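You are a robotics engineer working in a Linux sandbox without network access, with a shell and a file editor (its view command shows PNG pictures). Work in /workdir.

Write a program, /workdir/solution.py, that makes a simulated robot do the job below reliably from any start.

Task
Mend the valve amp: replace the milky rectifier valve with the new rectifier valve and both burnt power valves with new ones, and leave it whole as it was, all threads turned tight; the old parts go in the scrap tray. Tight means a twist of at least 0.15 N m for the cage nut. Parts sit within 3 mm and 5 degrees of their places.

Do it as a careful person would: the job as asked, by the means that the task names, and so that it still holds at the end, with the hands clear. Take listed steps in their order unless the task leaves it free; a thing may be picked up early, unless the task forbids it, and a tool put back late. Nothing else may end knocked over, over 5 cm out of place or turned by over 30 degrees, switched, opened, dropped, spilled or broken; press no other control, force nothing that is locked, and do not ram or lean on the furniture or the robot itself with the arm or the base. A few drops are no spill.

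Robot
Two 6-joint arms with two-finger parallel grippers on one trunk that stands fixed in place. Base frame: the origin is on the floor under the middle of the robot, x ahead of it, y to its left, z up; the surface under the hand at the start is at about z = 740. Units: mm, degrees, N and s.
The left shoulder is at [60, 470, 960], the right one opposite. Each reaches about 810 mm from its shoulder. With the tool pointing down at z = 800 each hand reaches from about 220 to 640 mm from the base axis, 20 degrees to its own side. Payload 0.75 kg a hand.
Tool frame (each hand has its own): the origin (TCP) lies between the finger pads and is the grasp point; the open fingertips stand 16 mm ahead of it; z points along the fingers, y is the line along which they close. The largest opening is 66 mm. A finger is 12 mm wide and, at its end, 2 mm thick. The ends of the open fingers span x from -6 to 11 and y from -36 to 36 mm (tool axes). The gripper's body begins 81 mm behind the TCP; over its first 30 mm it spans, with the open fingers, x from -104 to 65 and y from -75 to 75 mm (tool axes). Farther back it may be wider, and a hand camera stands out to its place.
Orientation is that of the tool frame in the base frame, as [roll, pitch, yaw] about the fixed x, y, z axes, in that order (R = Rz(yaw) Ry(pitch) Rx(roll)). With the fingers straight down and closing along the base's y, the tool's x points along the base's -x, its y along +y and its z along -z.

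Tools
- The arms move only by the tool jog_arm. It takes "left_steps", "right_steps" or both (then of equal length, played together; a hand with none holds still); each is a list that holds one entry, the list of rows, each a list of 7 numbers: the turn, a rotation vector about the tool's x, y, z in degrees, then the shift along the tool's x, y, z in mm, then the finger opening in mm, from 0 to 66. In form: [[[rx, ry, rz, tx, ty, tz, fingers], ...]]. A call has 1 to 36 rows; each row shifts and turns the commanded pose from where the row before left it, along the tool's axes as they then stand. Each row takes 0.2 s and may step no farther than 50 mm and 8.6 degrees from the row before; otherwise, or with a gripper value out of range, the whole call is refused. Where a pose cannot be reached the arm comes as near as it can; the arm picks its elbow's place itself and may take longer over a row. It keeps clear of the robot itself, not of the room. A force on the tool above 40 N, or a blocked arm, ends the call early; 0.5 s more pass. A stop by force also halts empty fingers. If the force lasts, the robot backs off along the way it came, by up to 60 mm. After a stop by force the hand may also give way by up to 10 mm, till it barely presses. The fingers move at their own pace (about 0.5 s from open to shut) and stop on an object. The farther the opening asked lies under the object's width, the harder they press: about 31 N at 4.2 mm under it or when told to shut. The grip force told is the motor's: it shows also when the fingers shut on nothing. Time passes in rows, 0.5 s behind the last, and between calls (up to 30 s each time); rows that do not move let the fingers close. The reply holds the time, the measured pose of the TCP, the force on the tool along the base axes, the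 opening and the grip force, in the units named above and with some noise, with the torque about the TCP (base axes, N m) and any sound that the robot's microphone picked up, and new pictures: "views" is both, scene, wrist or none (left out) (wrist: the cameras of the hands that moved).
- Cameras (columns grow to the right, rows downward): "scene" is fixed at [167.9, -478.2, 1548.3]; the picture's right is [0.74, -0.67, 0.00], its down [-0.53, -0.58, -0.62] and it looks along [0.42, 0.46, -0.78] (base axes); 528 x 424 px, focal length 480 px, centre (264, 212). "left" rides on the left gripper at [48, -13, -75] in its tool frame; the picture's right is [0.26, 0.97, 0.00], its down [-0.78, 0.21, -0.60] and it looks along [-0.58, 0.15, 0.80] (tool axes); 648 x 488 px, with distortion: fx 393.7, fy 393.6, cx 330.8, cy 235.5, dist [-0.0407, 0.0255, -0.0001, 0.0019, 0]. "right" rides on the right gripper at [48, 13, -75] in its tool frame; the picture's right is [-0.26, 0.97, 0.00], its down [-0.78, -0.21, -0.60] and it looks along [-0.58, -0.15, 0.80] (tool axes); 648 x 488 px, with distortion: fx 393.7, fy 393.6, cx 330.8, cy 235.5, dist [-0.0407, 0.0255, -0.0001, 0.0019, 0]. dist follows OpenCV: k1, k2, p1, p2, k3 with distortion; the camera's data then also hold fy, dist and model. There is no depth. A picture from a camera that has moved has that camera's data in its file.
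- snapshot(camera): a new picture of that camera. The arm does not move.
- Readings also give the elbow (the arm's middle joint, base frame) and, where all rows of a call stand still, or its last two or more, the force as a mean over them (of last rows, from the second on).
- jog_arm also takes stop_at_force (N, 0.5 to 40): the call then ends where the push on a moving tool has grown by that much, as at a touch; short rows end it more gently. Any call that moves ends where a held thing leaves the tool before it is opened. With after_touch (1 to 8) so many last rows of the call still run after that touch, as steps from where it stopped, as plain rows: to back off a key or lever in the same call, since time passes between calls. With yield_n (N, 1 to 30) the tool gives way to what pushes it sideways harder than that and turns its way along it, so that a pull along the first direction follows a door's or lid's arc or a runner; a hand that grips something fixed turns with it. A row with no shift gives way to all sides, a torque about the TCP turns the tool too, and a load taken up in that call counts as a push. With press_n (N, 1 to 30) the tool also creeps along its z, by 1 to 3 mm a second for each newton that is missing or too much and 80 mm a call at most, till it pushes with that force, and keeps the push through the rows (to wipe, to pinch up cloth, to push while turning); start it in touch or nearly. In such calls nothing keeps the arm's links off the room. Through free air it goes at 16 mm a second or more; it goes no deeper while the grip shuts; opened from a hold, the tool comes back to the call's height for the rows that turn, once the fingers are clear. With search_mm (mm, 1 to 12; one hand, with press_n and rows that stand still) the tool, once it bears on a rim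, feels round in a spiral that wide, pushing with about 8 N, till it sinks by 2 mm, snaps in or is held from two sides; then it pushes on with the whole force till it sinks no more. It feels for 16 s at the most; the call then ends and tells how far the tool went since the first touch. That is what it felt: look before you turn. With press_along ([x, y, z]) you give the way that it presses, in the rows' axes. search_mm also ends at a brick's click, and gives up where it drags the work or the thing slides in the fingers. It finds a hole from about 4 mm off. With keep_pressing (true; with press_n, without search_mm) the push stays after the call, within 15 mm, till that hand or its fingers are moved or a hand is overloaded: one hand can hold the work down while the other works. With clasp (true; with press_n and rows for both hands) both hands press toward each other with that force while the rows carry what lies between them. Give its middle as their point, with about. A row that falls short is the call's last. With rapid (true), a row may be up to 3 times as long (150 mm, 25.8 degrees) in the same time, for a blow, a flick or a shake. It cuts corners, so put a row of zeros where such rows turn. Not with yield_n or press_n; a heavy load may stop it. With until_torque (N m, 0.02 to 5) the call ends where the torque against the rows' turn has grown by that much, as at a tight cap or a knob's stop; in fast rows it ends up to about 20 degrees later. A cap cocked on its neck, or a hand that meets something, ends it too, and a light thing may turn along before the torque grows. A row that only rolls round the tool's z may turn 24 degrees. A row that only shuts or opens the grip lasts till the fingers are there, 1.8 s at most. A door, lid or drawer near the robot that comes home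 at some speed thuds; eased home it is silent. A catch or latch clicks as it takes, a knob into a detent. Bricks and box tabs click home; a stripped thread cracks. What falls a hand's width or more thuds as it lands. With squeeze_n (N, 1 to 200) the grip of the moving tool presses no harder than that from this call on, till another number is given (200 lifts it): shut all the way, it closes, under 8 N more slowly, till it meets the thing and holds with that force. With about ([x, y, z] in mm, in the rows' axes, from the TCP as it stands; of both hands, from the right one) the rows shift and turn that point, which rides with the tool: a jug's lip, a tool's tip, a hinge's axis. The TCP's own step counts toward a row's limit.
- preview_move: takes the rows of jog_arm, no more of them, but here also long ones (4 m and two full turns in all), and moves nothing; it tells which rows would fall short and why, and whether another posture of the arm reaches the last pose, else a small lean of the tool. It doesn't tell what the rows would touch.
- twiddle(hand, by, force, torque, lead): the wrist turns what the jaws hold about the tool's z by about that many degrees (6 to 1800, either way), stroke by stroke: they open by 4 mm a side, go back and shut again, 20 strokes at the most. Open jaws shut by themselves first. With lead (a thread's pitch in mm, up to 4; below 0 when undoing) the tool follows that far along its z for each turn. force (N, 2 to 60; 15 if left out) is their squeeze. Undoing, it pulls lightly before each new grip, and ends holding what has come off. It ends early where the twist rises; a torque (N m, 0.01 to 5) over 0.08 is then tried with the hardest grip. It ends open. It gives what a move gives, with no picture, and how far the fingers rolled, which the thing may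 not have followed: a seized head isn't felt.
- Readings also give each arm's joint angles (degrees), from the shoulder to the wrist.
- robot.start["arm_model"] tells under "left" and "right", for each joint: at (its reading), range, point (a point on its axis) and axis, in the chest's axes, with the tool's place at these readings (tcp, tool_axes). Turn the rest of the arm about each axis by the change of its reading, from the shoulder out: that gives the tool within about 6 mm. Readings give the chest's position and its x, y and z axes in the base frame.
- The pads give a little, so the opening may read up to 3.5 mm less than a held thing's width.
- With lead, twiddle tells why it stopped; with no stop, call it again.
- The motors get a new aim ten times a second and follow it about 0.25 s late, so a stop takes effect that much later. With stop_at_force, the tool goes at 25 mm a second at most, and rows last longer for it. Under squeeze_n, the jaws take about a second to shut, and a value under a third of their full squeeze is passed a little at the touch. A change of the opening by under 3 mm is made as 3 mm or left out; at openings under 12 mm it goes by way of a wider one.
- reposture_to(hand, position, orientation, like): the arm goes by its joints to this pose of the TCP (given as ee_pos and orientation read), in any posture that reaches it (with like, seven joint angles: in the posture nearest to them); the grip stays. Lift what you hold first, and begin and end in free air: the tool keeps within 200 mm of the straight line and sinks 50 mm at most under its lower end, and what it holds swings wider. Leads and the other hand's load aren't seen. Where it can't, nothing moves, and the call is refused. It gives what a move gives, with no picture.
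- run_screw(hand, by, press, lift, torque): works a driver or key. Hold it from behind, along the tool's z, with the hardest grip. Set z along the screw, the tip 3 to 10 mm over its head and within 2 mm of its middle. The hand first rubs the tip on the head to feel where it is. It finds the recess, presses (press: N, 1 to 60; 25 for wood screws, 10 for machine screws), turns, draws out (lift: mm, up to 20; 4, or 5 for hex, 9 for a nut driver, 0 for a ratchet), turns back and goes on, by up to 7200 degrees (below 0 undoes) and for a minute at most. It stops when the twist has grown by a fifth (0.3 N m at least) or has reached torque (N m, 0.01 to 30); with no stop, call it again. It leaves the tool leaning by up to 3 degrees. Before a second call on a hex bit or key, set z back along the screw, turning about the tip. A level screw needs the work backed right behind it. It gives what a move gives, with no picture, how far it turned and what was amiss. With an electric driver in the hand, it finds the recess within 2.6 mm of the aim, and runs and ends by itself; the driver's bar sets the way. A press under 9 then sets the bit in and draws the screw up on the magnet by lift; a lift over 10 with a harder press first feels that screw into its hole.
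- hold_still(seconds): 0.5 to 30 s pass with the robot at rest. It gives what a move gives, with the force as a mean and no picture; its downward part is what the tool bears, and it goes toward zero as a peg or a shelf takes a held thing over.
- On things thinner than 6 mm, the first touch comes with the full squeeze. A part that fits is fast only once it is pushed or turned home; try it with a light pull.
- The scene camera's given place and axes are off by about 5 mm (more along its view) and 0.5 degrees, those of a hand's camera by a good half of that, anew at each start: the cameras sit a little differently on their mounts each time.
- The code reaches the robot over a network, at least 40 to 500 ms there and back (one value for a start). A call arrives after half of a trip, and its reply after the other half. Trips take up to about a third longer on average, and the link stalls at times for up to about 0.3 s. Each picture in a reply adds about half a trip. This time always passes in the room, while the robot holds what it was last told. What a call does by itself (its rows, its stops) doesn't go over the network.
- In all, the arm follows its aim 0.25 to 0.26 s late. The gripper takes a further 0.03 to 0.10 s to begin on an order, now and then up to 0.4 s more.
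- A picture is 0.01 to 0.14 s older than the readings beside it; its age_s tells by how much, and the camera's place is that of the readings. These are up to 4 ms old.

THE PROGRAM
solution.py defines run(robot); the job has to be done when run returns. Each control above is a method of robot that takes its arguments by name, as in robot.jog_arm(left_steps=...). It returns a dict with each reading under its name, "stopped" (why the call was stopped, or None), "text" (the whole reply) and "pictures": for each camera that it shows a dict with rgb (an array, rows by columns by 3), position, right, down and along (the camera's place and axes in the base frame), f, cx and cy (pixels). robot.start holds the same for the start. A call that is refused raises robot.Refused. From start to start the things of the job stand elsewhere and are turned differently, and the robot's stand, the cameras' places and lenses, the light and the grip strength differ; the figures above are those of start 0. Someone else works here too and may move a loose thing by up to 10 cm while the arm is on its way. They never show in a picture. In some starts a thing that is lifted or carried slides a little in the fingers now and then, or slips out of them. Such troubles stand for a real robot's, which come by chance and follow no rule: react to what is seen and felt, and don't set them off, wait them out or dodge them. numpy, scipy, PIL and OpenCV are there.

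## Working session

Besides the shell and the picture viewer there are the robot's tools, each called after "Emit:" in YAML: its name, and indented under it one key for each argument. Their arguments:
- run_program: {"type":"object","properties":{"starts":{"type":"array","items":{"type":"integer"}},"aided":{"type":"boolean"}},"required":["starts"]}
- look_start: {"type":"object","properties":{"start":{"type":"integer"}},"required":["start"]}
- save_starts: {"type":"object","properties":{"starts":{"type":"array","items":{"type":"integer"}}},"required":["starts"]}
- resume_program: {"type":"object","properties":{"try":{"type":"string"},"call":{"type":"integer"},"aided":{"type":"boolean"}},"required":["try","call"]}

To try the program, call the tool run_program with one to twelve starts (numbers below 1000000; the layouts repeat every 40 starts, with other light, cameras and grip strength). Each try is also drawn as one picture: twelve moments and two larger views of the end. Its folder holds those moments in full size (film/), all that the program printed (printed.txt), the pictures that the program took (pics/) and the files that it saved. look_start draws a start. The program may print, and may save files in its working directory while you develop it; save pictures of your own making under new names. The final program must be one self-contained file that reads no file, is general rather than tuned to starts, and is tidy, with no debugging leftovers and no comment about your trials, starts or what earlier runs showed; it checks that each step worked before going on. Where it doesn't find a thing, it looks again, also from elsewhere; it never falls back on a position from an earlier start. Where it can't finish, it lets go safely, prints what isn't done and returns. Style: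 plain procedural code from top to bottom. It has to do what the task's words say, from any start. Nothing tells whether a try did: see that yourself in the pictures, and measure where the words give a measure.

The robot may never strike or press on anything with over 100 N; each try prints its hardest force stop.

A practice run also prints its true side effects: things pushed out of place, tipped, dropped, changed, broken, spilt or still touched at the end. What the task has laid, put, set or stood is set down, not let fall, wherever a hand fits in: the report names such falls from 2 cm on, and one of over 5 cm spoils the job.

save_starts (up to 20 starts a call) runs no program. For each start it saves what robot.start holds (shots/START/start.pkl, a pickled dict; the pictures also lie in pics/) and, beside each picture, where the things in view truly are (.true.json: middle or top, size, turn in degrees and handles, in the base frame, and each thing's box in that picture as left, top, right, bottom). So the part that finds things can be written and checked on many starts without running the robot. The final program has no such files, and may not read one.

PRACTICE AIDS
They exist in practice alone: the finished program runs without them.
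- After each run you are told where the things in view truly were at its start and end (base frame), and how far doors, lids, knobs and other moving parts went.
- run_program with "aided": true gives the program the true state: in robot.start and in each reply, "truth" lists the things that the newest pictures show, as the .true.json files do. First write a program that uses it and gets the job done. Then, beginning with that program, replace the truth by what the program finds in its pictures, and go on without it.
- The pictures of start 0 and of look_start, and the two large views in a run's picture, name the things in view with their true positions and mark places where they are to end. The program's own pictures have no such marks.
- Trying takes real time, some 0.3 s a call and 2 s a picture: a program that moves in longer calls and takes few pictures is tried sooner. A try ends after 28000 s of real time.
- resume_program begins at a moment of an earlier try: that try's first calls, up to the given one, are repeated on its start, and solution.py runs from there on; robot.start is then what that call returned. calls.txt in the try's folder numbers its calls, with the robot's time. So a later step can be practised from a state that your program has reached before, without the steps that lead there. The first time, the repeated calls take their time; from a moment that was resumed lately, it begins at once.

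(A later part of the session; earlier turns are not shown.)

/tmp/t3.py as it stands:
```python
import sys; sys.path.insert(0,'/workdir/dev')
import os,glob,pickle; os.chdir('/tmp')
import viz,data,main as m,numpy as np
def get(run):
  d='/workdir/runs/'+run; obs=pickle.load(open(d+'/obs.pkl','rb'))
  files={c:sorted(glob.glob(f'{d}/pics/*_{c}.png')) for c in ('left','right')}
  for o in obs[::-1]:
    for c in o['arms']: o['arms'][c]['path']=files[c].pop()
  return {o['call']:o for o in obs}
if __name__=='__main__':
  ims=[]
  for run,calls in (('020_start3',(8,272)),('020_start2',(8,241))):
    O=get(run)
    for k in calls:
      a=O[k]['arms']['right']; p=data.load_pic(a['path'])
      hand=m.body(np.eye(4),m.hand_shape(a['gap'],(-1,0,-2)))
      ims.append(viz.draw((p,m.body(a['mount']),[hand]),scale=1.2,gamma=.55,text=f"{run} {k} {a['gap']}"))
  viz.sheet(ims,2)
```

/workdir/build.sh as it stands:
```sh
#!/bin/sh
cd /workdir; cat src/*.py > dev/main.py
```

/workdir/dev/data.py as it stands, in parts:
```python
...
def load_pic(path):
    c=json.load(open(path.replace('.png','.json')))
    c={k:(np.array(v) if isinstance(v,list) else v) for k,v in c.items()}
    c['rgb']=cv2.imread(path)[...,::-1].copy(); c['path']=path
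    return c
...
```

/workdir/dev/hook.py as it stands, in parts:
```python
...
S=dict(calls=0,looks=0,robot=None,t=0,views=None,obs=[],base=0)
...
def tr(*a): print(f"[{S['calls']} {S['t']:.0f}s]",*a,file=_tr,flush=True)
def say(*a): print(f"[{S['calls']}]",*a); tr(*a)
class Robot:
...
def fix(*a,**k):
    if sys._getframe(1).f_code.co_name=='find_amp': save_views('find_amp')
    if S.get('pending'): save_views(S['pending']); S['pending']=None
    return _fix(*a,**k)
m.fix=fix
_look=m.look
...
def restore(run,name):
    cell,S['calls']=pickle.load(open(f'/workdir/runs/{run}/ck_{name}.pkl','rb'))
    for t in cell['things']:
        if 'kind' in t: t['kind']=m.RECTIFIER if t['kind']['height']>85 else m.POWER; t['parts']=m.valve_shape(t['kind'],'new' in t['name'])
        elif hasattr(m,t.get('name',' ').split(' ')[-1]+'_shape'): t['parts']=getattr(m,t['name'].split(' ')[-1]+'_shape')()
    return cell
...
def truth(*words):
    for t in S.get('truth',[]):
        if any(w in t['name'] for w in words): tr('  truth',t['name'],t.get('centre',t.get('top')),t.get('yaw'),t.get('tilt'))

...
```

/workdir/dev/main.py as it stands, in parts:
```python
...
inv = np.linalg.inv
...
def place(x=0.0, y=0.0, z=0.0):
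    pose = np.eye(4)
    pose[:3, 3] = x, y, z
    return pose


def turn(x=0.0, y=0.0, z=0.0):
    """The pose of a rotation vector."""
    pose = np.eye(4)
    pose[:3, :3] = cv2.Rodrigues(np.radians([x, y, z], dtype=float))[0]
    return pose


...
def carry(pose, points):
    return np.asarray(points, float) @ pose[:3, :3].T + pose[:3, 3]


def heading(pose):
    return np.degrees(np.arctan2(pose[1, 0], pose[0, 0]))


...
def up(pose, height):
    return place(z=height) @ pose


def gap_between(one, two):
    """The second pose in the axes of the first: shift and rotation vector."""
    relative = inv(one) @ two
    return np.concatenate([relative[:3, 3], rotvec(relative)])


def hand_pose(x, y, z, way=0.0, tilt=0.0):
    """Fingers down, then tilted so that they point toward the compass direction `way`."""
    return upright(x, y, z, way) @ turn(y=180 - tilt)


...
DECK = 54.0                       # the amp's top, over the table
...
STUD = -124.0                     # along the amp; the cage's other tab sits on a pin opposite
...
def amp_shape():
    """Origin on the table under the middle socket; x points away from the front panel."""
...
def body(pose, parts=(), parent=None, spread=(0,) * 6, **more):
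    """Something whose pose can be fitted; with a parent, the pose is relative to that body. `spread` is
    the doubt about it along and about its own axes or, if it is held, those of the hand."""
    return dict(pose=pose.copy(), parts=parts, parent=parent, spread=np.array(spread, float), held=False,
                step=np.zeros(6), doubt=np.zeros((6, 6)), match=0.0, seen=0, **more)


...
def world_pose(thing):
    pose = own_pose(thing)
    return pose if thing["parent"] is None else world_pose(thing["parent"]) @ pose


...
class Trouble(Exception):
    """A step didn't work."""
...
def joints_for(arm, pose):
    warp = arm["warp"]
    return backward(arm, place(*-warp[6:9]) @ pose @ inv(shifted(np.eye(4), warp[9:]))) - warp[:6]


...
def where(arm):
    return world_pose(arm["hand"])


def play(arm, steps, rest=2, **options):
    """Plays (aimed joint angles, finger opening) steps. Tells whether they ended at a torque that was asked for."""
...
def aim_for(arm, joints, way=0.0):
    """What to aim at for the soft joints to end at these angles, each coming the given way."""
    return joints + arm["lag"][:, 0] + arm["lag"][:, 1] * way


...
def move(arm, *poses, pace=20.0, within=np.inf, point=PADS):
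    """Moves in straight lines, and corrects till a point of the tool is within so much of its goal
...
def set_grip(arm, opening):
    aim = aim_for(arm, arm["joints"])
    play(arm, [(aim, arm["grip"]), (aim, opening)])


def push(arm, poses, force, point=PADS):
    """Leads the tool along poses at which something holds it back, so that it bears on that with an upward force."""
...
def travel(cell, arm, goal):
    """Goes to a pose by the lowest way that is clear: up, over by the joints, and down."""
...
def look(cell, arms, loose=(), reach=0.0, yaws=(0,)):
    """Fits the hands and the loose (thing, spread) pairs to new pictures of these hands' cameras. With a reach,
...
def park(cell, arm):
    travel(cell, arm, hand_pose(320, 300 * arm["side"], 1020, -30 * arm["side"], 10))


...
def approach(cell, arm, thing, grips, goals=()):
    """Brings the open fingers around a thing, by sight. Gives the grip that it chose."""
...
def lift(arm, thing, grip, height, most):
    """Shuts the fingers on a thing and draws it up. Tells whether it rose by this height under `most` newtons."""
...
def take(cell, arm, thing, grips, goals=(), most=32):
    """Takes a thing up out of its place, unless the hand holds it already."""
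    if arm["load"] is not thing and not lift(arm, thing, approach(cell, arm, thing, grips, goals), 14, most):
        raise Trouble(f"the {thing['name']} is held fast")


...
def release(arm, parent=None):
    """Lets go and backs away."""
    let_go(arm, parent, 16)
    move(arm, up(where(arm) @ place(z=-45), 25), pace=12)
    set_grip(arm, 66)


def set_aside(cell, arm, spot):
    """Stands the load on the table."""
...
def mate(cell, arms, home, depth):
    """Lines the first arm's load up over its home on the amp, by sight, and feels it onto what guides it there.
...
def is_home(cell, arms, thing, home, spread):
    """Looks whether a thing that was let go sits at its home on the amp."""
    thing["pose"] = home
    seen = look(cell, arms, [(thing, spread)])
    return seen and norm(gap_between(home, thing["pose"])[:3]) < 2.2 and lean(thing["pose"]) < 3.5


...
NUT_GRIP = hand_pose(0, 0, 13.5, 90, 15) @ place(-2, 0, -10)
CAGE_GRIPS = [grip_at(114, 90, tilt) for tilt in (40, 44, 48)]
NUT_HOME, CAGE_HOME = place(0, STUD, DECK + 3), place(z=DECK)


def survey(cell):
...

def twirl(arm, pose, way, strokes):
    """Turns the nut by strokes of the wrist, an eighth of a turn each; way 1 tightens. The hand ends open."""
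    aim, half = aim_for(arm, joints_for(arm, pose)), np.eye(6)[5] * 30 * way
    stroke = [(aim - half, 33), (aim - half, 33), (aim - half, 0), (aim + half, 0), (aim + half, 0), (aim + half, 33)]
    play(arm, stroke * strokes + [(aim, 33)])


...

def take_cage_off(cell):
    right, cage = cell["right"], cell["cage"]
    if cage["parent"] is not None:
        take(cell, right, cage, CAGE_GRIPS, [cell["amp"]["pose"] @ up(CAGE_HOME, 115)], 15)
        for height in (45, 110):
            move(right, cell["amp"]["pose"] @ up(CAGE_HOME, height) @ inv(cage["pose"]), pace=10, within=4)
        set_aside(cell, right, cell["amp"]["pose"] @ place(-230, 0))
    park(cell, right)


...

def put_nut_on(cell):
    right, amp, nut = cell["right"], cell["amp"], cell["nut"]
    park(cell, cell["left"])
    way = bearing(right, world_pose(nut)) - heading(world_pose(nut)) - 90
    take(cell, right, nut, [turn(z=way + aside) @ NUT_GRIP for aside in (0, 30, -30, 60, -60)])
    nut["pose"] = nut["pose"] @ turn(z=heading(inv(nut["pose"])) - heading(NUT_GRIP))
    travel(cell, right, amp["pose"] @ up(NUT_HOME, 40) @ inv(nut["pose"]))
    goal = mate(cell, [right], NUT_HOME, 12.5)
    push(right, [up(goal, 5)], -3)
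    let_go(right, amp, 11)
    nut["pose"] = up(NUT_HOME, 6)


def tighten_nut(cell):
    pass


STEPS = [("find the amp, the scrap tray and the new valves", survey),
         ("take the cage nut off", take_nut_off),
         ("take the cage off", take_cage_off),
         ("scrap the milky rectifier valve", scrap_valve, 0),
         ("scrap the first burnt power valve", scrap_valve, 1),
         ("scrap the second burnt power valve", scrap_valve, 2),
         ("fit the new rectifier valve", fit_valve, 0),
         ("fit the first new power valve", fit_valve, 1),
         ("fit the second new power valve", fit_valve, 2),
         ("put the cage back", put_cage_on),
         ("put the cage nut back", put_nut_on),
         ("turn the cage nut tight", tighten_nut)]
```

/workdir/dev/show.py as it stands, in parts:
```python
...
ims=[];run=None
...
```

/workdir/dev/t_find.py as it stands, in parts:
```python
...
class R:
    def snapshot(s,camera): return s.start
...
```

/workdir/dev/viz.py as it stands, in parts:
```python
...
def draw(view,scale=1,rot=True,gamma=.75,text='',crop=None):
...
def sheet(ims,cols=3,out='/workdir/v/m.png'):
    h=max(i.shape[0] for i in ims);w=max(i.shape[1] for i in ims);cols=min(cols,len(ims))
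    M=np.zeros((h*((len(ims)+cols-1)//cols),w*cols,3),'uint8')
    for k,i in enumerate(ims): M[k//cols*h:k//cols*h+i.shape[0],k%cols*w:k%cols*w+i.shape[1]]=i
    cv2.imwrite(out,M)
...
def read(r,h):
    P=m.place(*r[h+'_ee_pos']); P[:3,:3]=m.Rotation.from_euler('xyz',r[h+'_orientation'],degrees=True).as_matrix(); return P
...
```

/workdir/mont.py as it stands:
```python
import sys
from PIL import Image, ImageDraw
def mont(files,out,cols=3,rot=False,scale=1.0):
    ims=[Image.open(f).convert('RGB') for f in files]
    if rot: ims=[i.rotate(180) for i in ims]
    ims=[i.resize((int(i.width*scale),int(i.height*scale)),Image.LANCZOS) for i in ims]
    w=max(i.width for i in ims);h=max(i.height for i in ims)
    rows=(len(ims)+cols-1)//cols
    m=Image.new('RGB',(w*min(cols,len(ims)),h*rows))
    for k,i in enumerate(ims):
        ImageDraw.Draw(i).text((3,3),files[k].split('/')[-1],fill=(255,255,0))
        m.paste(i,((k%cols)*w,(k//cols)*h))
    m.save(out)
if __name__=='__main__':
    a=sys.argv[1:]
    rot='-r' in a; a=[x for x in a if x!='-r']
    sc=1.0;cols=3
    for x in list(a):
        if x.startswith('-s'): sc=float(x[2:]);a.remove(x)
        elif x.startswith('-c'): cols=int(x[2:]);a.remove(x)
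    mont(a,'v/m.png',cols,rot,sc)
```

Emit:
resume_program:
  try: "028_start6"
  call: 356
  aided: true

```text
start 6: the program ran to its end; ended at 1087 s after 116 calls; force stops 0; side effects: none; picture: runs/029_start6/film.png
truly, at the start (base frame, mm): valve cage middle [501.0, -50.0, 854.0], turned -90.0 degrees; new rectifier valve middle [522.0, -277.0, 789.0], turned -85.0 degrees; new power valve middle [458.0, -283.0, 785.0], turned -85.0 degrees; new power valve middle [395.0, -288.0, 785.0], turned -85.0 degrees; cage nut middle [501.0, -174.0, 806.0], turned -90.0 degrees; milky rectifier valve middle [501.0, 7.0, 841.0], turned -90.0 degrees; burnt power valve middle [501.0, -50.0, 837.0], turned -90.0 degrees; burnt power valve middle [501.0, -107.0, 837.0], turned -90.0 degrees; scrap tray top [537.0, 230.0, 744.0], turned -90.0 degrees; valve holder middle [458.0, -283.0, 748.0], turned -85.0 degrees; valve amplifier middle [540.0, -50.0, 800.0], turned -90.0 degrees; thumb nut middle [527.0, -385.0, 748.0], turned -90.0 degrees
truly, at the end (base frame, mm): valve cage middle [502.0, -50.0, 854.0], turned -90.0 degrees; new rectifier valve middle [501.0, 7.0, 841.0], turned -90.0 degrees; new power valve middle [501.0, -50.0, 837.0], turned -90.0 degrees; new power valve middle [501.0, -107.0, 837.0], turned -91.0 degrees; cage nut middle [501.0, -174.0, 806.0], turned -76.0 degrees; milky rectifier valve middle [533.0, 266.0, 761.0], turned 83.0 degrees; burnt power valve middle [533.0, 227.0, 759.0], turned 80.0 degrees; scrap tray top [536.0, 227.0, 744.0], turned -89.0 degrees; valve holder middle [467.0, -281.0, 748.0], turned -84.0 degrees; valve amplifier middle [540.0, -50.0, 800.0], turned -90.0 degrees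; tone knob middle [582.0, -385.0, 750.0], turned -90.0 degrees; leaflet middle [785.0, -113.0, 873.0], turned -95.0 degrees; power plug middle [310.0, 515.0, 746.0], turned 80.0 degrees; power plug middle [310.0, 555.0, 746.0], turned -60.0 degrees; power lead middle [409.0, 535.0, 743.0]; power plug middle [310.0, 590.0, 746.0], turned 80.0 degrees
0.57 F [-0.2 -0.4 -0.1] [501.0, -173.0, 808.0] -48.0 0 
[388] 4 True z 1.21 0.62 F [-2.4 -2.  -0.3] [501.0, -173.0, 807.0] -48.0 0 
[392] 0 hit False T0 0.01 Tz 0.06 roll 12.7 gap 21.3 err [0.3 0.4 0.6] F [-3.5 -1.4  0.4] [501.0, -173.0, 807.0] -80.0 0 
[396] 1 hit False T0 0.02 Tz 0.03 roll 12.7 gap 22.8 err [0.6 0.4 0.6] F [-5.6 -3.3  1.1] [501.0, -173.0, 807.0] -108.0 0 
[400] 2 hit False T0 -0.05 Tz 0.01 roll 12.5 gap 21.3 err [0.6 0.2 0.5] F [-3.9 -3.3  0.7] [501.0, -173.0, 807.0] -126.0 0 
[404] 3 hit False T0 0.01 Tz 0.02 roll 12.7 gap 22.8 err [0.3 0.3 0.3] F [-1.   0.   0.4] [501.0, -173.0, 807.0] -156.0 0 
[408] 4 hit False T0 -0.03 Tz 0.01 roll 12.7 gap 21.3 err [1.1 0.4 0.2] F [-4.6 -2.8  0.4] [501.0, -173.0, 807.0] -172.0 0 
[412] 5 hit False T0 0.01 Tz 0.05 roll 12.3 gap 22.5 err [ 0.  -0.1 -0.1] F [-3.5 -1.4 -0.5] [501.0, -173.0, 807.0] 156.0 0 
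[417] 6 hit False T0 -0.05 Tz 0.03 roll 12.4 gap 22.5 err [-0.4 -0.  -0.2] F [-0.8  0.9  0.8] [501.0, -173.0, 806.0] 133.0 0 
[421] 7 hit False T0 -0.03 Tz 0.03 roll 12.8 gap 21.3 err [-1.1 -0.3 -0.5] F [-0.3  0.3  2. ] [501.0, -173.0, 806.0] 100.0 0 
[425] 8 hit False T0 -0.03 Tz 0.05 roll 12.5 gap 22.8 err [-1.1 -0.2 -0.5] F [1.3 0.2 1.5] [501.0, -173.0, 806.0] 69.0 0 
[429] 9 hit False T0 -0.03 Tz 0.02 roll 12.9 gap 21.6 err [-0.9 -0.2 -0.9] F [-0.5  0.3  1.3] [501.0, -173.0, 806.0] 53.0 0 
[433] 10 hit False T0 -0.03 Tz 0.06 roll 12.5 gap 22.8 err [-0.7 -0.  -0.9] F [0.  0.4 0.1] [501.0, -173.0, 806.0] 24.0 0 
[437] 11 hit False T0 -0.01 Tz 0.02 roll 12.9 gap 21.3 err [-0.9 -0.3 -0.7] F [-2.3 -1.1  0.2] [501.0, -173.0, 806.0] 8.0 0 
[442] 12 hit False T0 -0.01 Tz 0.03 roll 13.0 gap 22.8 err [-1.1 -0.1 -0.3] F [0.7 0.2 0. ] [501.0, -174.0, 806.0] -22.0 0 
[446] 13 hit False T0 0.02 Tz 0.09 roll 12.7 gap 21.6 err [-0.7  0.1 -0.3] F [-0.7 -0.2  0.5] [501.0, -174.0, 806.0] -37.0 0 
[450] 14 hit False T0 -0.05 Tz 0.17 roll 12.1 gap 22.8 err [-0.9 -0.1 -0.3] F [-0.9 -1.1  0.1] [501.0, -174.0, 806.0] -65.0 0 
[454] 15 hit True T0 -0.05 Tz -0.32 roll 3.4 gap 21.3 err [-0.8  0.3 -0.6] F [-0.6 -1.   0.3] [501.0, -174.0, 806.0] -71.0 0 
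[460] 16 hit True T0 -0.06 Tz -0.26 roll 4.0 gap 21.3 err [ 0.2  0.3 -0.5] F [-1.7 -1.2 -0.3] [501.0, -174.0, 806.0] -73.0 0 
[465] 17 hit True T0 0.03 Tz -0.22 roll 6.1 gap 21.3 err [-0.2  0.2 -1.1] F [-1.5 -1.1 -0.2] [501.0, -174.0, 806.0] -75.0 0 
[471] 18 hit True T0 -0.05 Tz -0.21 roll 7.7 gap 21.3 err [ 0.6  0.6 -1.2] F [-1.7 -2.1 -0.1] [501.0, -174.0, 806.0] -76.0 0
```

```bash
cd /workdir
head -4 runs/029_start6/printed.txt | cut -c1-150; tail -3 runs/029_start6/calls.txt | cut -c1-150
cat > solution.py <<'E'
import sys; sys.path.insert(0,'/workdir/dev')
import hook; from hook import say,checkpoint,rel,truth,tr,S
from main import *
import main as m, viz
def run(robot):
    robot=hook.Robot(robot)
    cell=hook.restore('029_start6','tight'); A=cell['amp']['pose']; R=cell['right']; L=cell['left']; nut=cell['nut']
    def t(tag):
        r=robot.snapshot(camera='right'); x=[x for x in r['truth'] if 'cage nut' in x['name']][0]
        say(tag,x.get('yaw'),R['heard'])
    R['heard']=''
    G=hand_pose(0,0,13.5,90,8)@place(-1,0,-10); pose=world_pose(nut)@G
    for way,T in [(-1,.1),(-1,.15),(-1,.2),(-1,.25),(-1,.3),(1,.15),(1,.15),(1,.25),(1,.25),(1,.35),(1,.35),(1,.5),(1,.5),(1,.8),(1,.8),(1,2),(1,2)]:
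        half=np.eye(6)[5]*12*way
        m.move(R,pose,within=1.2)
        aim=aim_for(R,joints_for(R,pose))
        m.play(R,[(aim,34),(aim-half,34),(aim-half,34),(aim-half,0)],rest=1)
        r0=R['joints'][5]; g0=R['gap']
        hit=m.play(R,[(a,0) for a in np.linspace(aim-half,aim+half,25)[1:]],rest=1,until_torque=T)
        tag=f"{way} {T} hit {hit} Tz {S['reply']['right_wrist_torque'][2]} roll {R['joints'][5]-r0:.1f} gap {g0} {R['gap']}"
        m.set_grip(R,34); t(tag)
E
```

```text
[362] 0 True z 4.58 0.77 F [-2.4 -1.4 -0.8] [500.0, -173.0, 811.0] -50.0 0 
[369] 1 True z 3.90 0.75 F [-2.  -1.8 -0.5] [500.0, -173.0, 810.0] -49.0 0 
[375] 2 True z 3.09 0.71 F [-0.2 -0.4 -0.2] [501.0, -173.0, 809.0] -49.0 0 
[382] 3 True z 2.15 0.57 F [-0.2 -0.4 -0.1] [501.0, -173.0, 808.0] -48.0 0 
470 1084.9 s jog_arm
471 1085.0 s snapshot
472 1086.8 s jog_arm
```

Emit:
resume_program:
  try: "029_start6"
  call: 472
  aided: true

```text
start 6: the program ran to its end; ended at 1281 s after 89 calls; force stops 0; side effects: none; picture: runs/030_start6/film.png
truly, at the start (base frame, mm): valve cage middle [501.0, -50.0, 854.0], turned -90.0 degrees; new rectifier valve middle [522.0, -277.0, 789.0], turned -85.0 degrees; new power valve middle [458.0, -283.0, 785.0], turned -85.0 degrees; new power valve middle [395.0, -288.0, 785.0], turned -85.0 degrees; cage nut middle [501.0, -174.0, 806.0], turned -90.0 degrees; milky rectifier valve middle [501.0, 7.0, 841.0], turned -90.0 degrees; burnt power valve middle [501.0, -50.0, 837.0], turned -90.0 degrees; burnt power valve middle [501.0, -107.0, 837.0], turned -90.0 degrees; scrap tray top [537.0, 230.0, 744.0], turned -90.0 degrees; valve holder middle [458.0, -283.0, 748.0], turned -85.0 degrees; valve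 amplifier middle [540.0, -50.0, 800.0], turned -90.0 degrees; thumb nut middle [527.0, -385.0, 748.0], turned -90.0 degrees
truly, at the end (base frame, mm): valve cage middle [502.0, -50.0, 854.0], turned -90.0 degrees; new rectifier valve middle [501.0, 7.0, 841.0], turned -90.0 degrees; new power valve middle [501.0, -50.0, 837.0], turned -90.0 degrees; new power valve middle [501.0, -107.0, 837.0], turned -91.0 degrees; cage nut middle [501.0, -174.0, 806.0], turned -79.0 degrees; milky rectifier valve middle [533.0, 266.0, 761.0], turned 83.0 degrees; burnt power valve middle [533.0, 227.0, 759.0], turned 80.0 degrees; burnt power valve middle [536.0, 187.0, 759.0], turned 88.0 degrees; scrap tray top [536.0, 227.0, 744.0], turned -89.0 degrees; valve holder middle [467.0, -281.0, 748.0], turned -84.0 degrees; valve amplifier middle [540.0, -50.0, 800.0], turned -90.0 degrees; tone knob middle [582.0, -385.0, 750.0], turned -90.0 degrees; leaflet middle [785.0, -113.0, 873.0], turned -95.0 degrees; power plug middle [310.0, 515.0, 746.0], turned 80.0 degrees; power plug middle [310.0, 555.0, 746.0], turned -60.0 degrees; power lead middle [409.0, 535.0, 743.0]
[477] -1 0.1 hit True Tz 0.04 roll -2.7 gap 21.6 21.3 -76.0 
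[483] -1 0.15 hit True Tz 0.01 roll -3.0 gap 21.6 21.3 -76.0 
[490] -1 0.2 hit True Tz -0.02 roll -3.5 gap 21.6 21.3 -76.0 
[495] -1 0.25 hit True Tz -0.02 roll -4.6 gap 21.6 21.3 -75.0 
[500] -1 0.3 hit True Tz 0.01 roll -5.4 gap 21.9 21.3 -75.0 
[506] 1 0.15 hit True Tz -0.01 roll 17.8 gap 23.1 21.3 -75.0 
[511] 1 0.15 hit True Tz -0.03 roll 17.9 gap 23.1 21.3 -75.0 
[516] 1 0.25 hit True Tz 0.02 roll 20.3 gap 23.1 21.3 -75.0 
[521] 1 0.25 hit True Tz -0.01 roll 20.8 gap 23.1 21.3 -76.0 
[526] 1 0.35 hit False Tz 0.36 roll 22.5 gap 23.1 21.3 -77.0 
[531] 1 0.35 hit False Tz 0.24 roll 22.4 gap 23.1 21.3 -77.0 
[536] 1 0.5 hit False Tz 0.27 roll 22.4 gap 23.1 21.3 -78.0 
[541] 1 0.5 hit False Tz 0.22 roll 22.6 gap 23.1 21.3 -78.0 
[546] 1 0.8 hit False Tz 0.24 roll 22.3 gap 23.1 21.3 -78.0 
[551] 1 0.8 hit False Tz 0.24 roll 22.8 gap 23.1 21.3 -78.0 
[556] 1 2 hit False Tz 0.18 roll 23.0 gap 23.1 21.3 -79.0 
[561] 1 2 hit False Tz 0.15 roll 22.7 gap 23.1 21.3 -79.0
```

```bash
cd /workdir
cat > solution.py <<'E'
import sys; sys.path.insert(0,'/workdir/dev')
import hook; from hook import say,checkpoint,rel,truth,tr,S
from main import *
import main as m, viz
def run(robot):
    robot=hook.Robot(robot)
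    cell=hook.restore('029_start6','near'); A=cell['amp']['pose']; R=cell['right']; L=cell['left']; nut=cell['nut']
    def t(tag):
        r=robot.snapshot(camera='right'); x=[x for x in r['truth'] if 'cage nut' in x['name']][0]
        say(tag,x['centre'],x.get('yaw'),R['heard'])
    R['heard']=''; hit=True; half=np.eye(6)[5]*30; n=0
    for k in range(14):
        pose=world_pose(nut)@NUT_GRIP
        if hit: m.move(R,pose,within=1.2)
        aim=aim_for(R,joints_for(R,pose))
        if k<2:
            stroke = [(aim - half, 33), (aim - half, 33), (aim - half, 0), (aim + half, 0), (aim + half, 0), (aim + half, 33)]
            hit=m.play(R,stroke*3,rest=0,until_torque=.25)
        else:
            m.play(R,[(aim,33),(aim-half,33),(aim-half,33),(aim-half,0)],rest=0)
            hit=m.play(R,[(a,0) for a in np.linspace(aim-half,aim+half,9)[1:]],rest=1,until_torque=.25)
        tag=f"{k} hit {hit} Tz {S['reply']['right_wrist_torque'][2]} roll {R['joints'][5]-aim[5]:.1f} gap {R['gap']} F {R['force']} err {gap_between(pose,where(R))[:3]} {S['reply']['stopped'] if n==0 else ''}"
        m.set_grip(R,33); t(tag); n+=hit
        if n>=5: break
    for k in range(2):
        m.move(R,pose,within=1.2); m.twirl(R,pose,1,2); t(f"plain F {R['force']} err {gap_between(pose,where(R))[:3]}")
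E
```

```text
(no output)
```

Emit:
resume_program:
  try: "029_start6"
  call: 388
  aided: true

```text
start 6: the program ran to its end; ended at 1053 s after 49 calls; force stops 0; side effects: none; picture: runs/031_start6/film.png
truly, at the start (base frame, mm): valve cage middle [501.0, -50.0, 854.0], turned -90.0 degrees; new rectifier valve middle [522.0, -277.0, 789.0], turned -85.0 degrees; new power valve middle [458.0, -283.0, 785.0], turned -85.0 degrees; new power valve middle [395.0, -288.0, 785.0], turned -85.0 degrees; cage nut middle [501.0, -174.0, 806.0], turned -90.0 degrees; milky rectifier valve middle [501.0, 7.0, 841.0], turned -90.0 degrees; burnt power valve middle [501.0, -50.0, 837.0], turned -90.0 degrees; burnt power valve middle [501.0, -107.0, 837.0], turned -90.0 degrees; scrap tray top [537.0, 230.0, 744.0], turned -90.0 degrees; valve holder middle [458.0, -283.0, 748.0], turned -85.0 degrees; valve amplifier middle [540.0, -50.0, 800.0], turned -90.0 degrees; thumb nut middle [527.0, -385.0, 748.0], turned -90.0 degrees
truly, at the end (base frame, mm): valve cage middle [502.0, -50.0, 854.0], turned -90.0 degrees; new rectifier valve middle [501.0, 8.0, 841.0], turned -90.0 degrees; new power valve middle [501.0, -49.0, 837.0], turned -90.0 degrees; new power valve middle [501.0, -106.0, 837.0], turned -91.0 degrees; cage nut middle [501.0, -173.0, 806.0], turned -81.0 degrees; milky rectifier valve middle [533.0, 266.0, 761.0], turned 83.0 degrees; burnt power valve middle [533.0, 227.0, 759.0], turned 80.0 degrees; burnt power valve middle [536.0, 187.0, 759.0], turned 88.0 degrees; scrap tray top [536.0, 227.0, 744.0], turned -89.0 degrees; valve holder middle [467.0, -281.0, 748.0], turned -84.0 degrees; valve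 amplifier middle [540.0, -49.0, 800.0], turned -90.0 degrees; tone knob middle [582.0, -385.0, 750.0], turned -90.0 degrees; leaflet middle [785.0, -113.0, 873.0], turned -95.0 degrees; power plug middle [310.0, 515.0, 746.0], turned 80.0 degrees; power plug middle [310.0, 555.0, 746.0], turned -60.0 degrees; power lead middle [409.0, 535.0, 743.0]
[394] 0 hit False Tz 0.02 roll 29.4 gap 33.0 F [-3.3 -1.7 -0.7] err [1.7 0.2 0.7] None [501.0, -173.0, 807.0] 176.0 
[397] 1 hit False Tz 0.07 roll 29.1 gap 33.0 F [-3.6 -1.9 -0.7] err [ 2.  -0.1  0.4] None [501.0, -173.0, 806.0] 40.0 
[401] 2 hit False Tz 0.05 roll 28.4 gap 22.2 F [-5.9 -3.   0.5] err [2.6 0.1 0.2] None [501.0, -173.0, 806.0] -6.0 
[405] 3 hit False Tz 0.08 roll 28.4 gap 22.2 F [-5.7 -4.2  1.6] err [ 2.1 -0.1 -0.3] None [501.0, -173.0, 806.0] -51.0 
[409] 4 hit True Tz -0.16 roll 4.5 gap 21.3 F [ 0.5 -0.1  2.6] err [ 2.8  0.3 -0.3] stopped in row 6 (right hand): the torque grew by the amount asked; the commanded pose is now the measured one [501.0, -173.0, 806.0] -71.0 
[414] 5 hit True Tz -0.37 roll 6.6 gap 21.6 F [-1.5 -1.   1.1] err [ 0.4 -0.  -0.3]  [501.0, -173.0, 806.0] -76.0 
[419] 6 hit True Tz -0.1 roll -28.4 gap 23.1 F [-1.7 -1.6  2.5] err [ 1.6  1.2 -0.7]  [501.0, -173.0, 806.0] -76.0 
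[425] 7 hit True Tz -0.29 roll 9.9 gap 21.6 F [-2.7 -1.9 -0.5] err [ 0.1  0.1 -0.3]  [501.0, -173.0, 806.0] -79.0 
[431] 8 hit True Tz 0.02 roll -29.4 gap 23.1 F [-1.5 -0.8  1.7] err [2.3 1.1 0.9]  [501.0, -173.0, 806.0] -79.0 
[434] plain F [ 2.3  1.2 -0.1] err [ 0.6 -0.   0. ] [501.0, -173.0, 806.0] -80.0 
[437] plain F [ 0.4  0.7 -0.1] err [ 0.9  0.2 -0.7] [501.0, -173.0, 806.0] -81.0
```

```bash
cd /workdir; python3 - <<'E'
p='src/f_job.py'; s=open(p).read()
a=s.index('def twirl'); b=s.index('def take_cage_off')
s=s[:a]+'''def twirl(arm, nut, way, strokes, **stop):
    """Turns the nut by strokes of the wrist, an eighth of a turn each; way 1 tightens. The hand ends open.
    Tells whether a torque stopped it."""
    pose = world_pose(nut) @ NUT_GRIP
    move(arm, pose, within=1.5)
    aim, half = aim_for(arm, joints_for(arm, pose)), np.eye(6)[5] * 30 * way
    stroke = [(aim - half, 33), (aim - half, 33), (aim - half, 0), (aim + half, 0), (aim + half, 0), (aim + half, 33)]
    stopped = play(arm, stroke * strokes + [(aim, 33)], **stop)
    if stopped:
        set_grip(arm, 33)
    return stopped


def take_nut_off(cell):
    right, nut = cell["right"], cell["nut"]
    if nut["parent"] is cell["amp"]:
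        approach(cell, right, nut, [NUT_GRIP])
        for turns in (2, 2, 2, 1, 1, 1, 1, 1):
            twirl(right, nut, -1, 8 * turns + 1)
            nut["pose"] = up(NUT_HOME, min(nut["pose"][2, 3] - NUT_HOME[2, 3] + turns, THREAD))
            if lift(right, nut, NUT_GRIP, 5, 7):
                break
            set_grip(right, 33)
        else:
            raise Trouble("the nut doesn't come off")
    if right["load"] is nut:
        set_aside(cell, right, cell["amp"]["pose"] @ place(-130, -60))


'''+s[b:]
a=s.index('def put_nut_on'); b=s.index('STEPS = [')
s=s[:a]+'''def put_nut_on(cell):
    right, amp, nut = cell["right"], cell["amp"], cell["nut"]
    park(cell, cell["left"])
    way = heading(amp["pose"]) - heading(world_pose(nut))
    take(cell, right, nut, [turn(z=way + aside) @ NUT_GRIP for aside in (-30, 0, -60, -90, 30)])
    nut["pose"] = nut["pose"] @ turn(z=heading(inv(nut["pose"])) - heading(NUT_GRIP))
    travel(cell, right, amp["pose"] @ up(NUT_HOME, 40) @ inv(nut["pose"]))
    push(right, [up(mate(cell, [right], NUT_HOME, 12.5), THREAD - 1)], -3)
    release(right, amp)
    if not is_home(cell, [right], nut, up(NUT_HOME, THREAD), (1.5, 1.5, 2, 1, 1, 0)):
        raise Trouble("the nut isn't on its stud")
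    nut["pose"] = up(NUT_HOME, THREAD)


def tighten_nut(cell):
    """Runs the nut down till it resists, draws it tight, and tests it with more twist than the job asks for."""
    right, nut = cell["right"], cell["nut"]
    approach(cell, right, nut, [NUT_GRIP])
    for _ in range(12):
        firm = twirl(right, nut, 1, 8, until_torque=0.2)
        if firm:
            twirl(right, nut, 1, 2, until_torque=0.6)
            firm = twirl(right, nut, 1, 1, until_torque=0.2)
        nut["pose"] = up(NUT_HOME, max(nut["pose"][2, 3] - NUT_HOME[2, 3] - 1, 0))
        look(cell, [right], [(nut, (0, 0, 1.5, 0, 0, 0))])
        if firm and nut["pose"][2, 3] - NUT_HOME[2, 3] < 1.5:
            return release(right)
    raise Trouble("the nut doesn't come tight")


'''+s[b:]
s=s.replace('''NUT_HOME, CAGE_HOME = place(0, STUD, DECK + 3), place(z=DECK)
''','''NUT_HOME, CAGE_HOME = place(0, STUD, DECK + 3), place(z=DECK)
THREAD = 6.0                      # how high the nut rises on the stud before it comes free, at 1 mm a turn
''')
open(p,'w').write(s)
p='dev/hook.py'; s=open(p).read()
s+='''
_twirl=m.twirl
def twirl(arm,nut,way,strokes,**k):
    r=_twirl(arm,nut,way,strokes,**k); tr('TWIRL',way,strokes,k,r,f"z {nut['pose'][2,3]-57:.1f}"); return r
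m.twirl=twirl
'''
s=s.replace("    S['pending']=None\n    if not ok","    S['pending']=None\n    if caller=='tighten_nut': truth('cage nut')\n    if not ok")
open(p,'w').write(s)
E
./build.sh
cat > solution.py <<'E'
import sys; sys.path.insert(0,'/workdir/dev')
import hook; from hook import say,checkpoint,rel,truth,tr,S
from main import *
import main as m, viz
def run(robot):
    robot=hook.Robot(robot)
    cell=hook.restore('028_start12','s9')
    for text,step,*args in STEPS[10:]: step(cell,*args)
    park(cell,cell['right'])
E
```

```text
(no output)
```

Emit:
resume_program:
  try: "028_start12"
  call: 301
  aided: true

```text
start 12: the program crashed; ended at 780 s after 44 calls; force stops 0; side effects: none; picture: runs/032_start12/film.png
truly, at the start (base frame, mm): valve cage middle [501.0, -50.0, 854.0], turned -90.0 degrees; new rectifier valve middle [527.0, -285.0, 789.0], turned -105.0 degrees; new power valve middle [465.0, -268.0, 785.0], turned -105.0 degrees; new power valve middle [404.0, -251.0, 785.0], turned -105.0 degrees; cage nut middle [501.0, -174.0, 806.0], turned -90.0 degrees; milky rectifier valve middle [501.0, 7.0, 841.0], turned -90.0 degrees; burnt power valve middle [501.0, -50.0, 837.0], turned -90.0 degrees; burnt power valve middle [501.0, -107.0, 837.0], turned -90.0 degrees; scrap tray top [537.0, 230.0, 744.0], turned -90.0 degrees; valve holder middle [465.0, -268.0, 748.0], turned -105.0 degrees; valve amplifier middle [540.0, -50.0, 800.0], turned -90.0 degrees; tailpiece spacer middle [472.0, -385.0, 746.0], turned -90.0 degrees; thumb nut middle [527.0, -385.0, 748.0], turned -90.0 degrees
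truly, at the end (base frame, mm): valve cage middle [501.0, -49.0, 854.0], turned -90.0 degrees; new rectifier valve middle [501.0, 7.0, 841.0], turned -91.0 degrees; new power valve middle [500.0, -50.0, 837.0], turned -90.0 degrees; new power valve middle [500.0, -107.0, 837.0], turned -93.0 degrees; cage nut middle [500.0, -174.0, 812.0], turned -57.0 degrees; milky rectifier valve middle [538.0, 267.0, 761.0], turned 80.0 degrees; burnt power valve middle [536.0, 227.0, 759.0], turned 81.0 degrees; burnt power valve middle [538.0, 187.0, 759.0], turned 87.0 degrees; scrap tray top [537.0, 227.0, 744.0], turned -89.0 degrees; valve amplifier middle [539.0, -50.0, 800.0], turned -90.0 degrees; valve holder middle [477.0, -262.0, 748.0], turned -104.0 degrees; power plug middle [310.0, 515.0, 746.0], turned 80.0 degrees; scrap tray middle [537.0, 227.0, 755.0], turned -89.0 degrees; power lead middle [409.0, 535.0, 743.0]; power plug middle [310.0, 555.0, 746.0], turned -60.0 degrees; tailpiece spacer middle [472.0, -385.0, 746.0], turned -90.0 degrees
Traceback (most recent call last):
  File "solution.py", line 8, in run
    for text,step,*args in STEPS[10:]: step(cell,*args)
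                                       ~~~~^^^^^^^^^^^^
  File "/workdir/dev/main.py", line 1191, in tighten_nut
    approach(cell, right, nut, [NUT_GRIP])
    ~~~~~~~~^^^^^^^^^^^^^^^^^^^^^^^^^^^^^^
  File "/workdir/dev/main.py", line 955, in approach
    raise Trouble(f"the {thing['name']} isn't in its place")
main.Trouble: the nut isn't in its place
```

```bash
cd /workdir; grep -E "TWIRL|HOME|truth|torque grew|LOOK" runs/032_start12/trace.txt | cut -c1-190
```

```text
[304 697s] LOOK sight ok amp 0.96/227 r[-0.8 -0.3  0.3 -0.1 -0.  -0.1] nut 0.96/49 d[ 0.3 -0.1  0.   0.   0.   0. ] 1.4s
[306 700s] LOOK sight ok amp 0.90/210 r[-0.7 -0.   0.4 -0.   0.1 -0.1] nut 0.92/61 d[0.2 0.3 0.  0.  0.  0. ] 1.1s
[317 724s] LOOK mate ok amp 0.55/144 r[-0.2  0.6  1.8  0.  -0.1 -0.1] nut 0.83/63 d[ 0.2  0.4 -0.1  0.7 -0.  -0. ] 1.3s
[322 732s] LOOK mate ok amp 0.61/141 r[-0.6 -0.3  0.3  0.  -0.1 -0. ] nut 0.87/61 d[ 0.1  0.  -0.1 -0.2 -0.1 -0. ] 1.2s
[325 736s] LOOK mate ok amp 0.59/140 r[-0.8 -0.1  0.7  0.  -0.   0. ] nut 0.87/61 d[ 0.   0.  -0.   0.  -0.1 -0. ] 1.3s
[327 738s] LOOK mate ok amp 0.59/141 r[-0.7 -0.1  0.6 -0.1  0.  -0. ] nut 0.87/61 d[-0.   0.   0.   0.1 -0.1 -0. ] 1.2s
[333 749s] LOOK is_home ok amp 0.80/283 r[-1.1 -0.1 -0.  -0.1  0.2  0.2] nut 0.80/51 d[-0.7  0.2 -0.6  0.  -0.1  0. ] 1.4s
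[333 749s] HOME nut True [-0.7  0.2 -0.6  0.  -0.1  0. ]
[335 752s] LOOK sight ok amp 0.79/301 r[-0.8 -0.1  0.3 -0.1  0.1  0. ] 1.5s
[337 757s] LOOK find ok amp 0.92/287 r[-0.1 -0.4  0.8 -0.  -0.2  0. ] amp 0.92/287 d[-0.7  0.1  0.   0.   0.  -0.1] 1.5s
[339 763s] LOOK sight ok amp 0.77/307 r[-0.8  1.1 -0.3 -0.1  0.1  0. ] 1.6s
[341 768s] LOOK find ok amp 0.88/288 r[ 0.  -0.9  0.6 -0.  -0.1 -0. ] amp 0.88/288 d[ 0.  -0.1  0.   0.   0.  -0. ] 1.5s
[343 774s] LOOK sight ok amp 0.78/302 r[-0.7  0.9  0.1 -0.1  0.2  0.1] 1.5s
[345 779s] LOOK find ok amp 0.90/286 r[-0.2 -1.   0.8 -0.1 -0.1 -0.1] amp 0.90/286 d[-0.1 -0.1  0.   0.   0.  -0. ] 1.5s
```

```bash
cd /workdir; python3 mont.py -c3 runs/032_start12/fit_322_0.jpg runs/032_start12/fit_333_0.jpg runs/032_start12/fit_335_0.jpg
```

```text
(no output)
```

View /workdir/v/m.png

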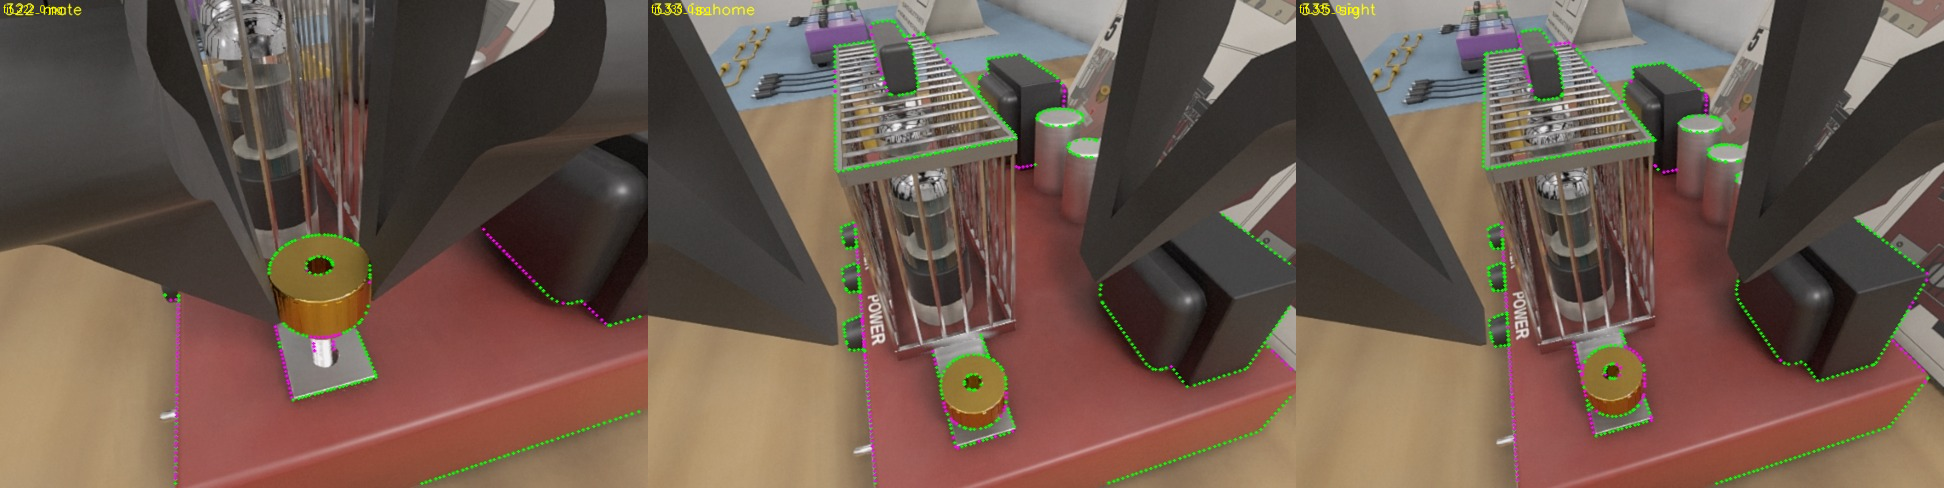

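```bash
cd /workdir; cat dev/show.py; cat > /tmp/t7.py <<'E'
import sys; sys.path.insert(0,'/workdir/dev'); sys.path.insert(0,'/tmp')
from t3 import *
O=get('032_start12'); ims=[]
for k,c in ((322,(-44,-130,54)),(333,(-44,-135,54)),(333,(-44,-60,54))):
    o=O[k]; a=o['arms']['right']; p=data.load_pic(a['path'])
    amp=m.body(o['amp'],m.amp_shape()); cam=m.body(a['pose']@a['mount'])
    ims.append(viz.draw((p,cam,[amp]),scale=5,crop=(m.carry(o['amp'],c),500)))
viz.sheet(ims)
E
python3 /tmp/t7.py
```

```text
import sys; sys.path.insert(0,'/workdir/dev')
from ev import *
ims=[];run=None
for a in sys.argv[1:]:
    if '_' in a: run=a; obs={o['call']:o for o in load(run)}
    else:
        v,h,t=build(obs[int(a)]); ims+=[viz.draw(x,text=a) for x in v]
viz.sheet(ims)
```

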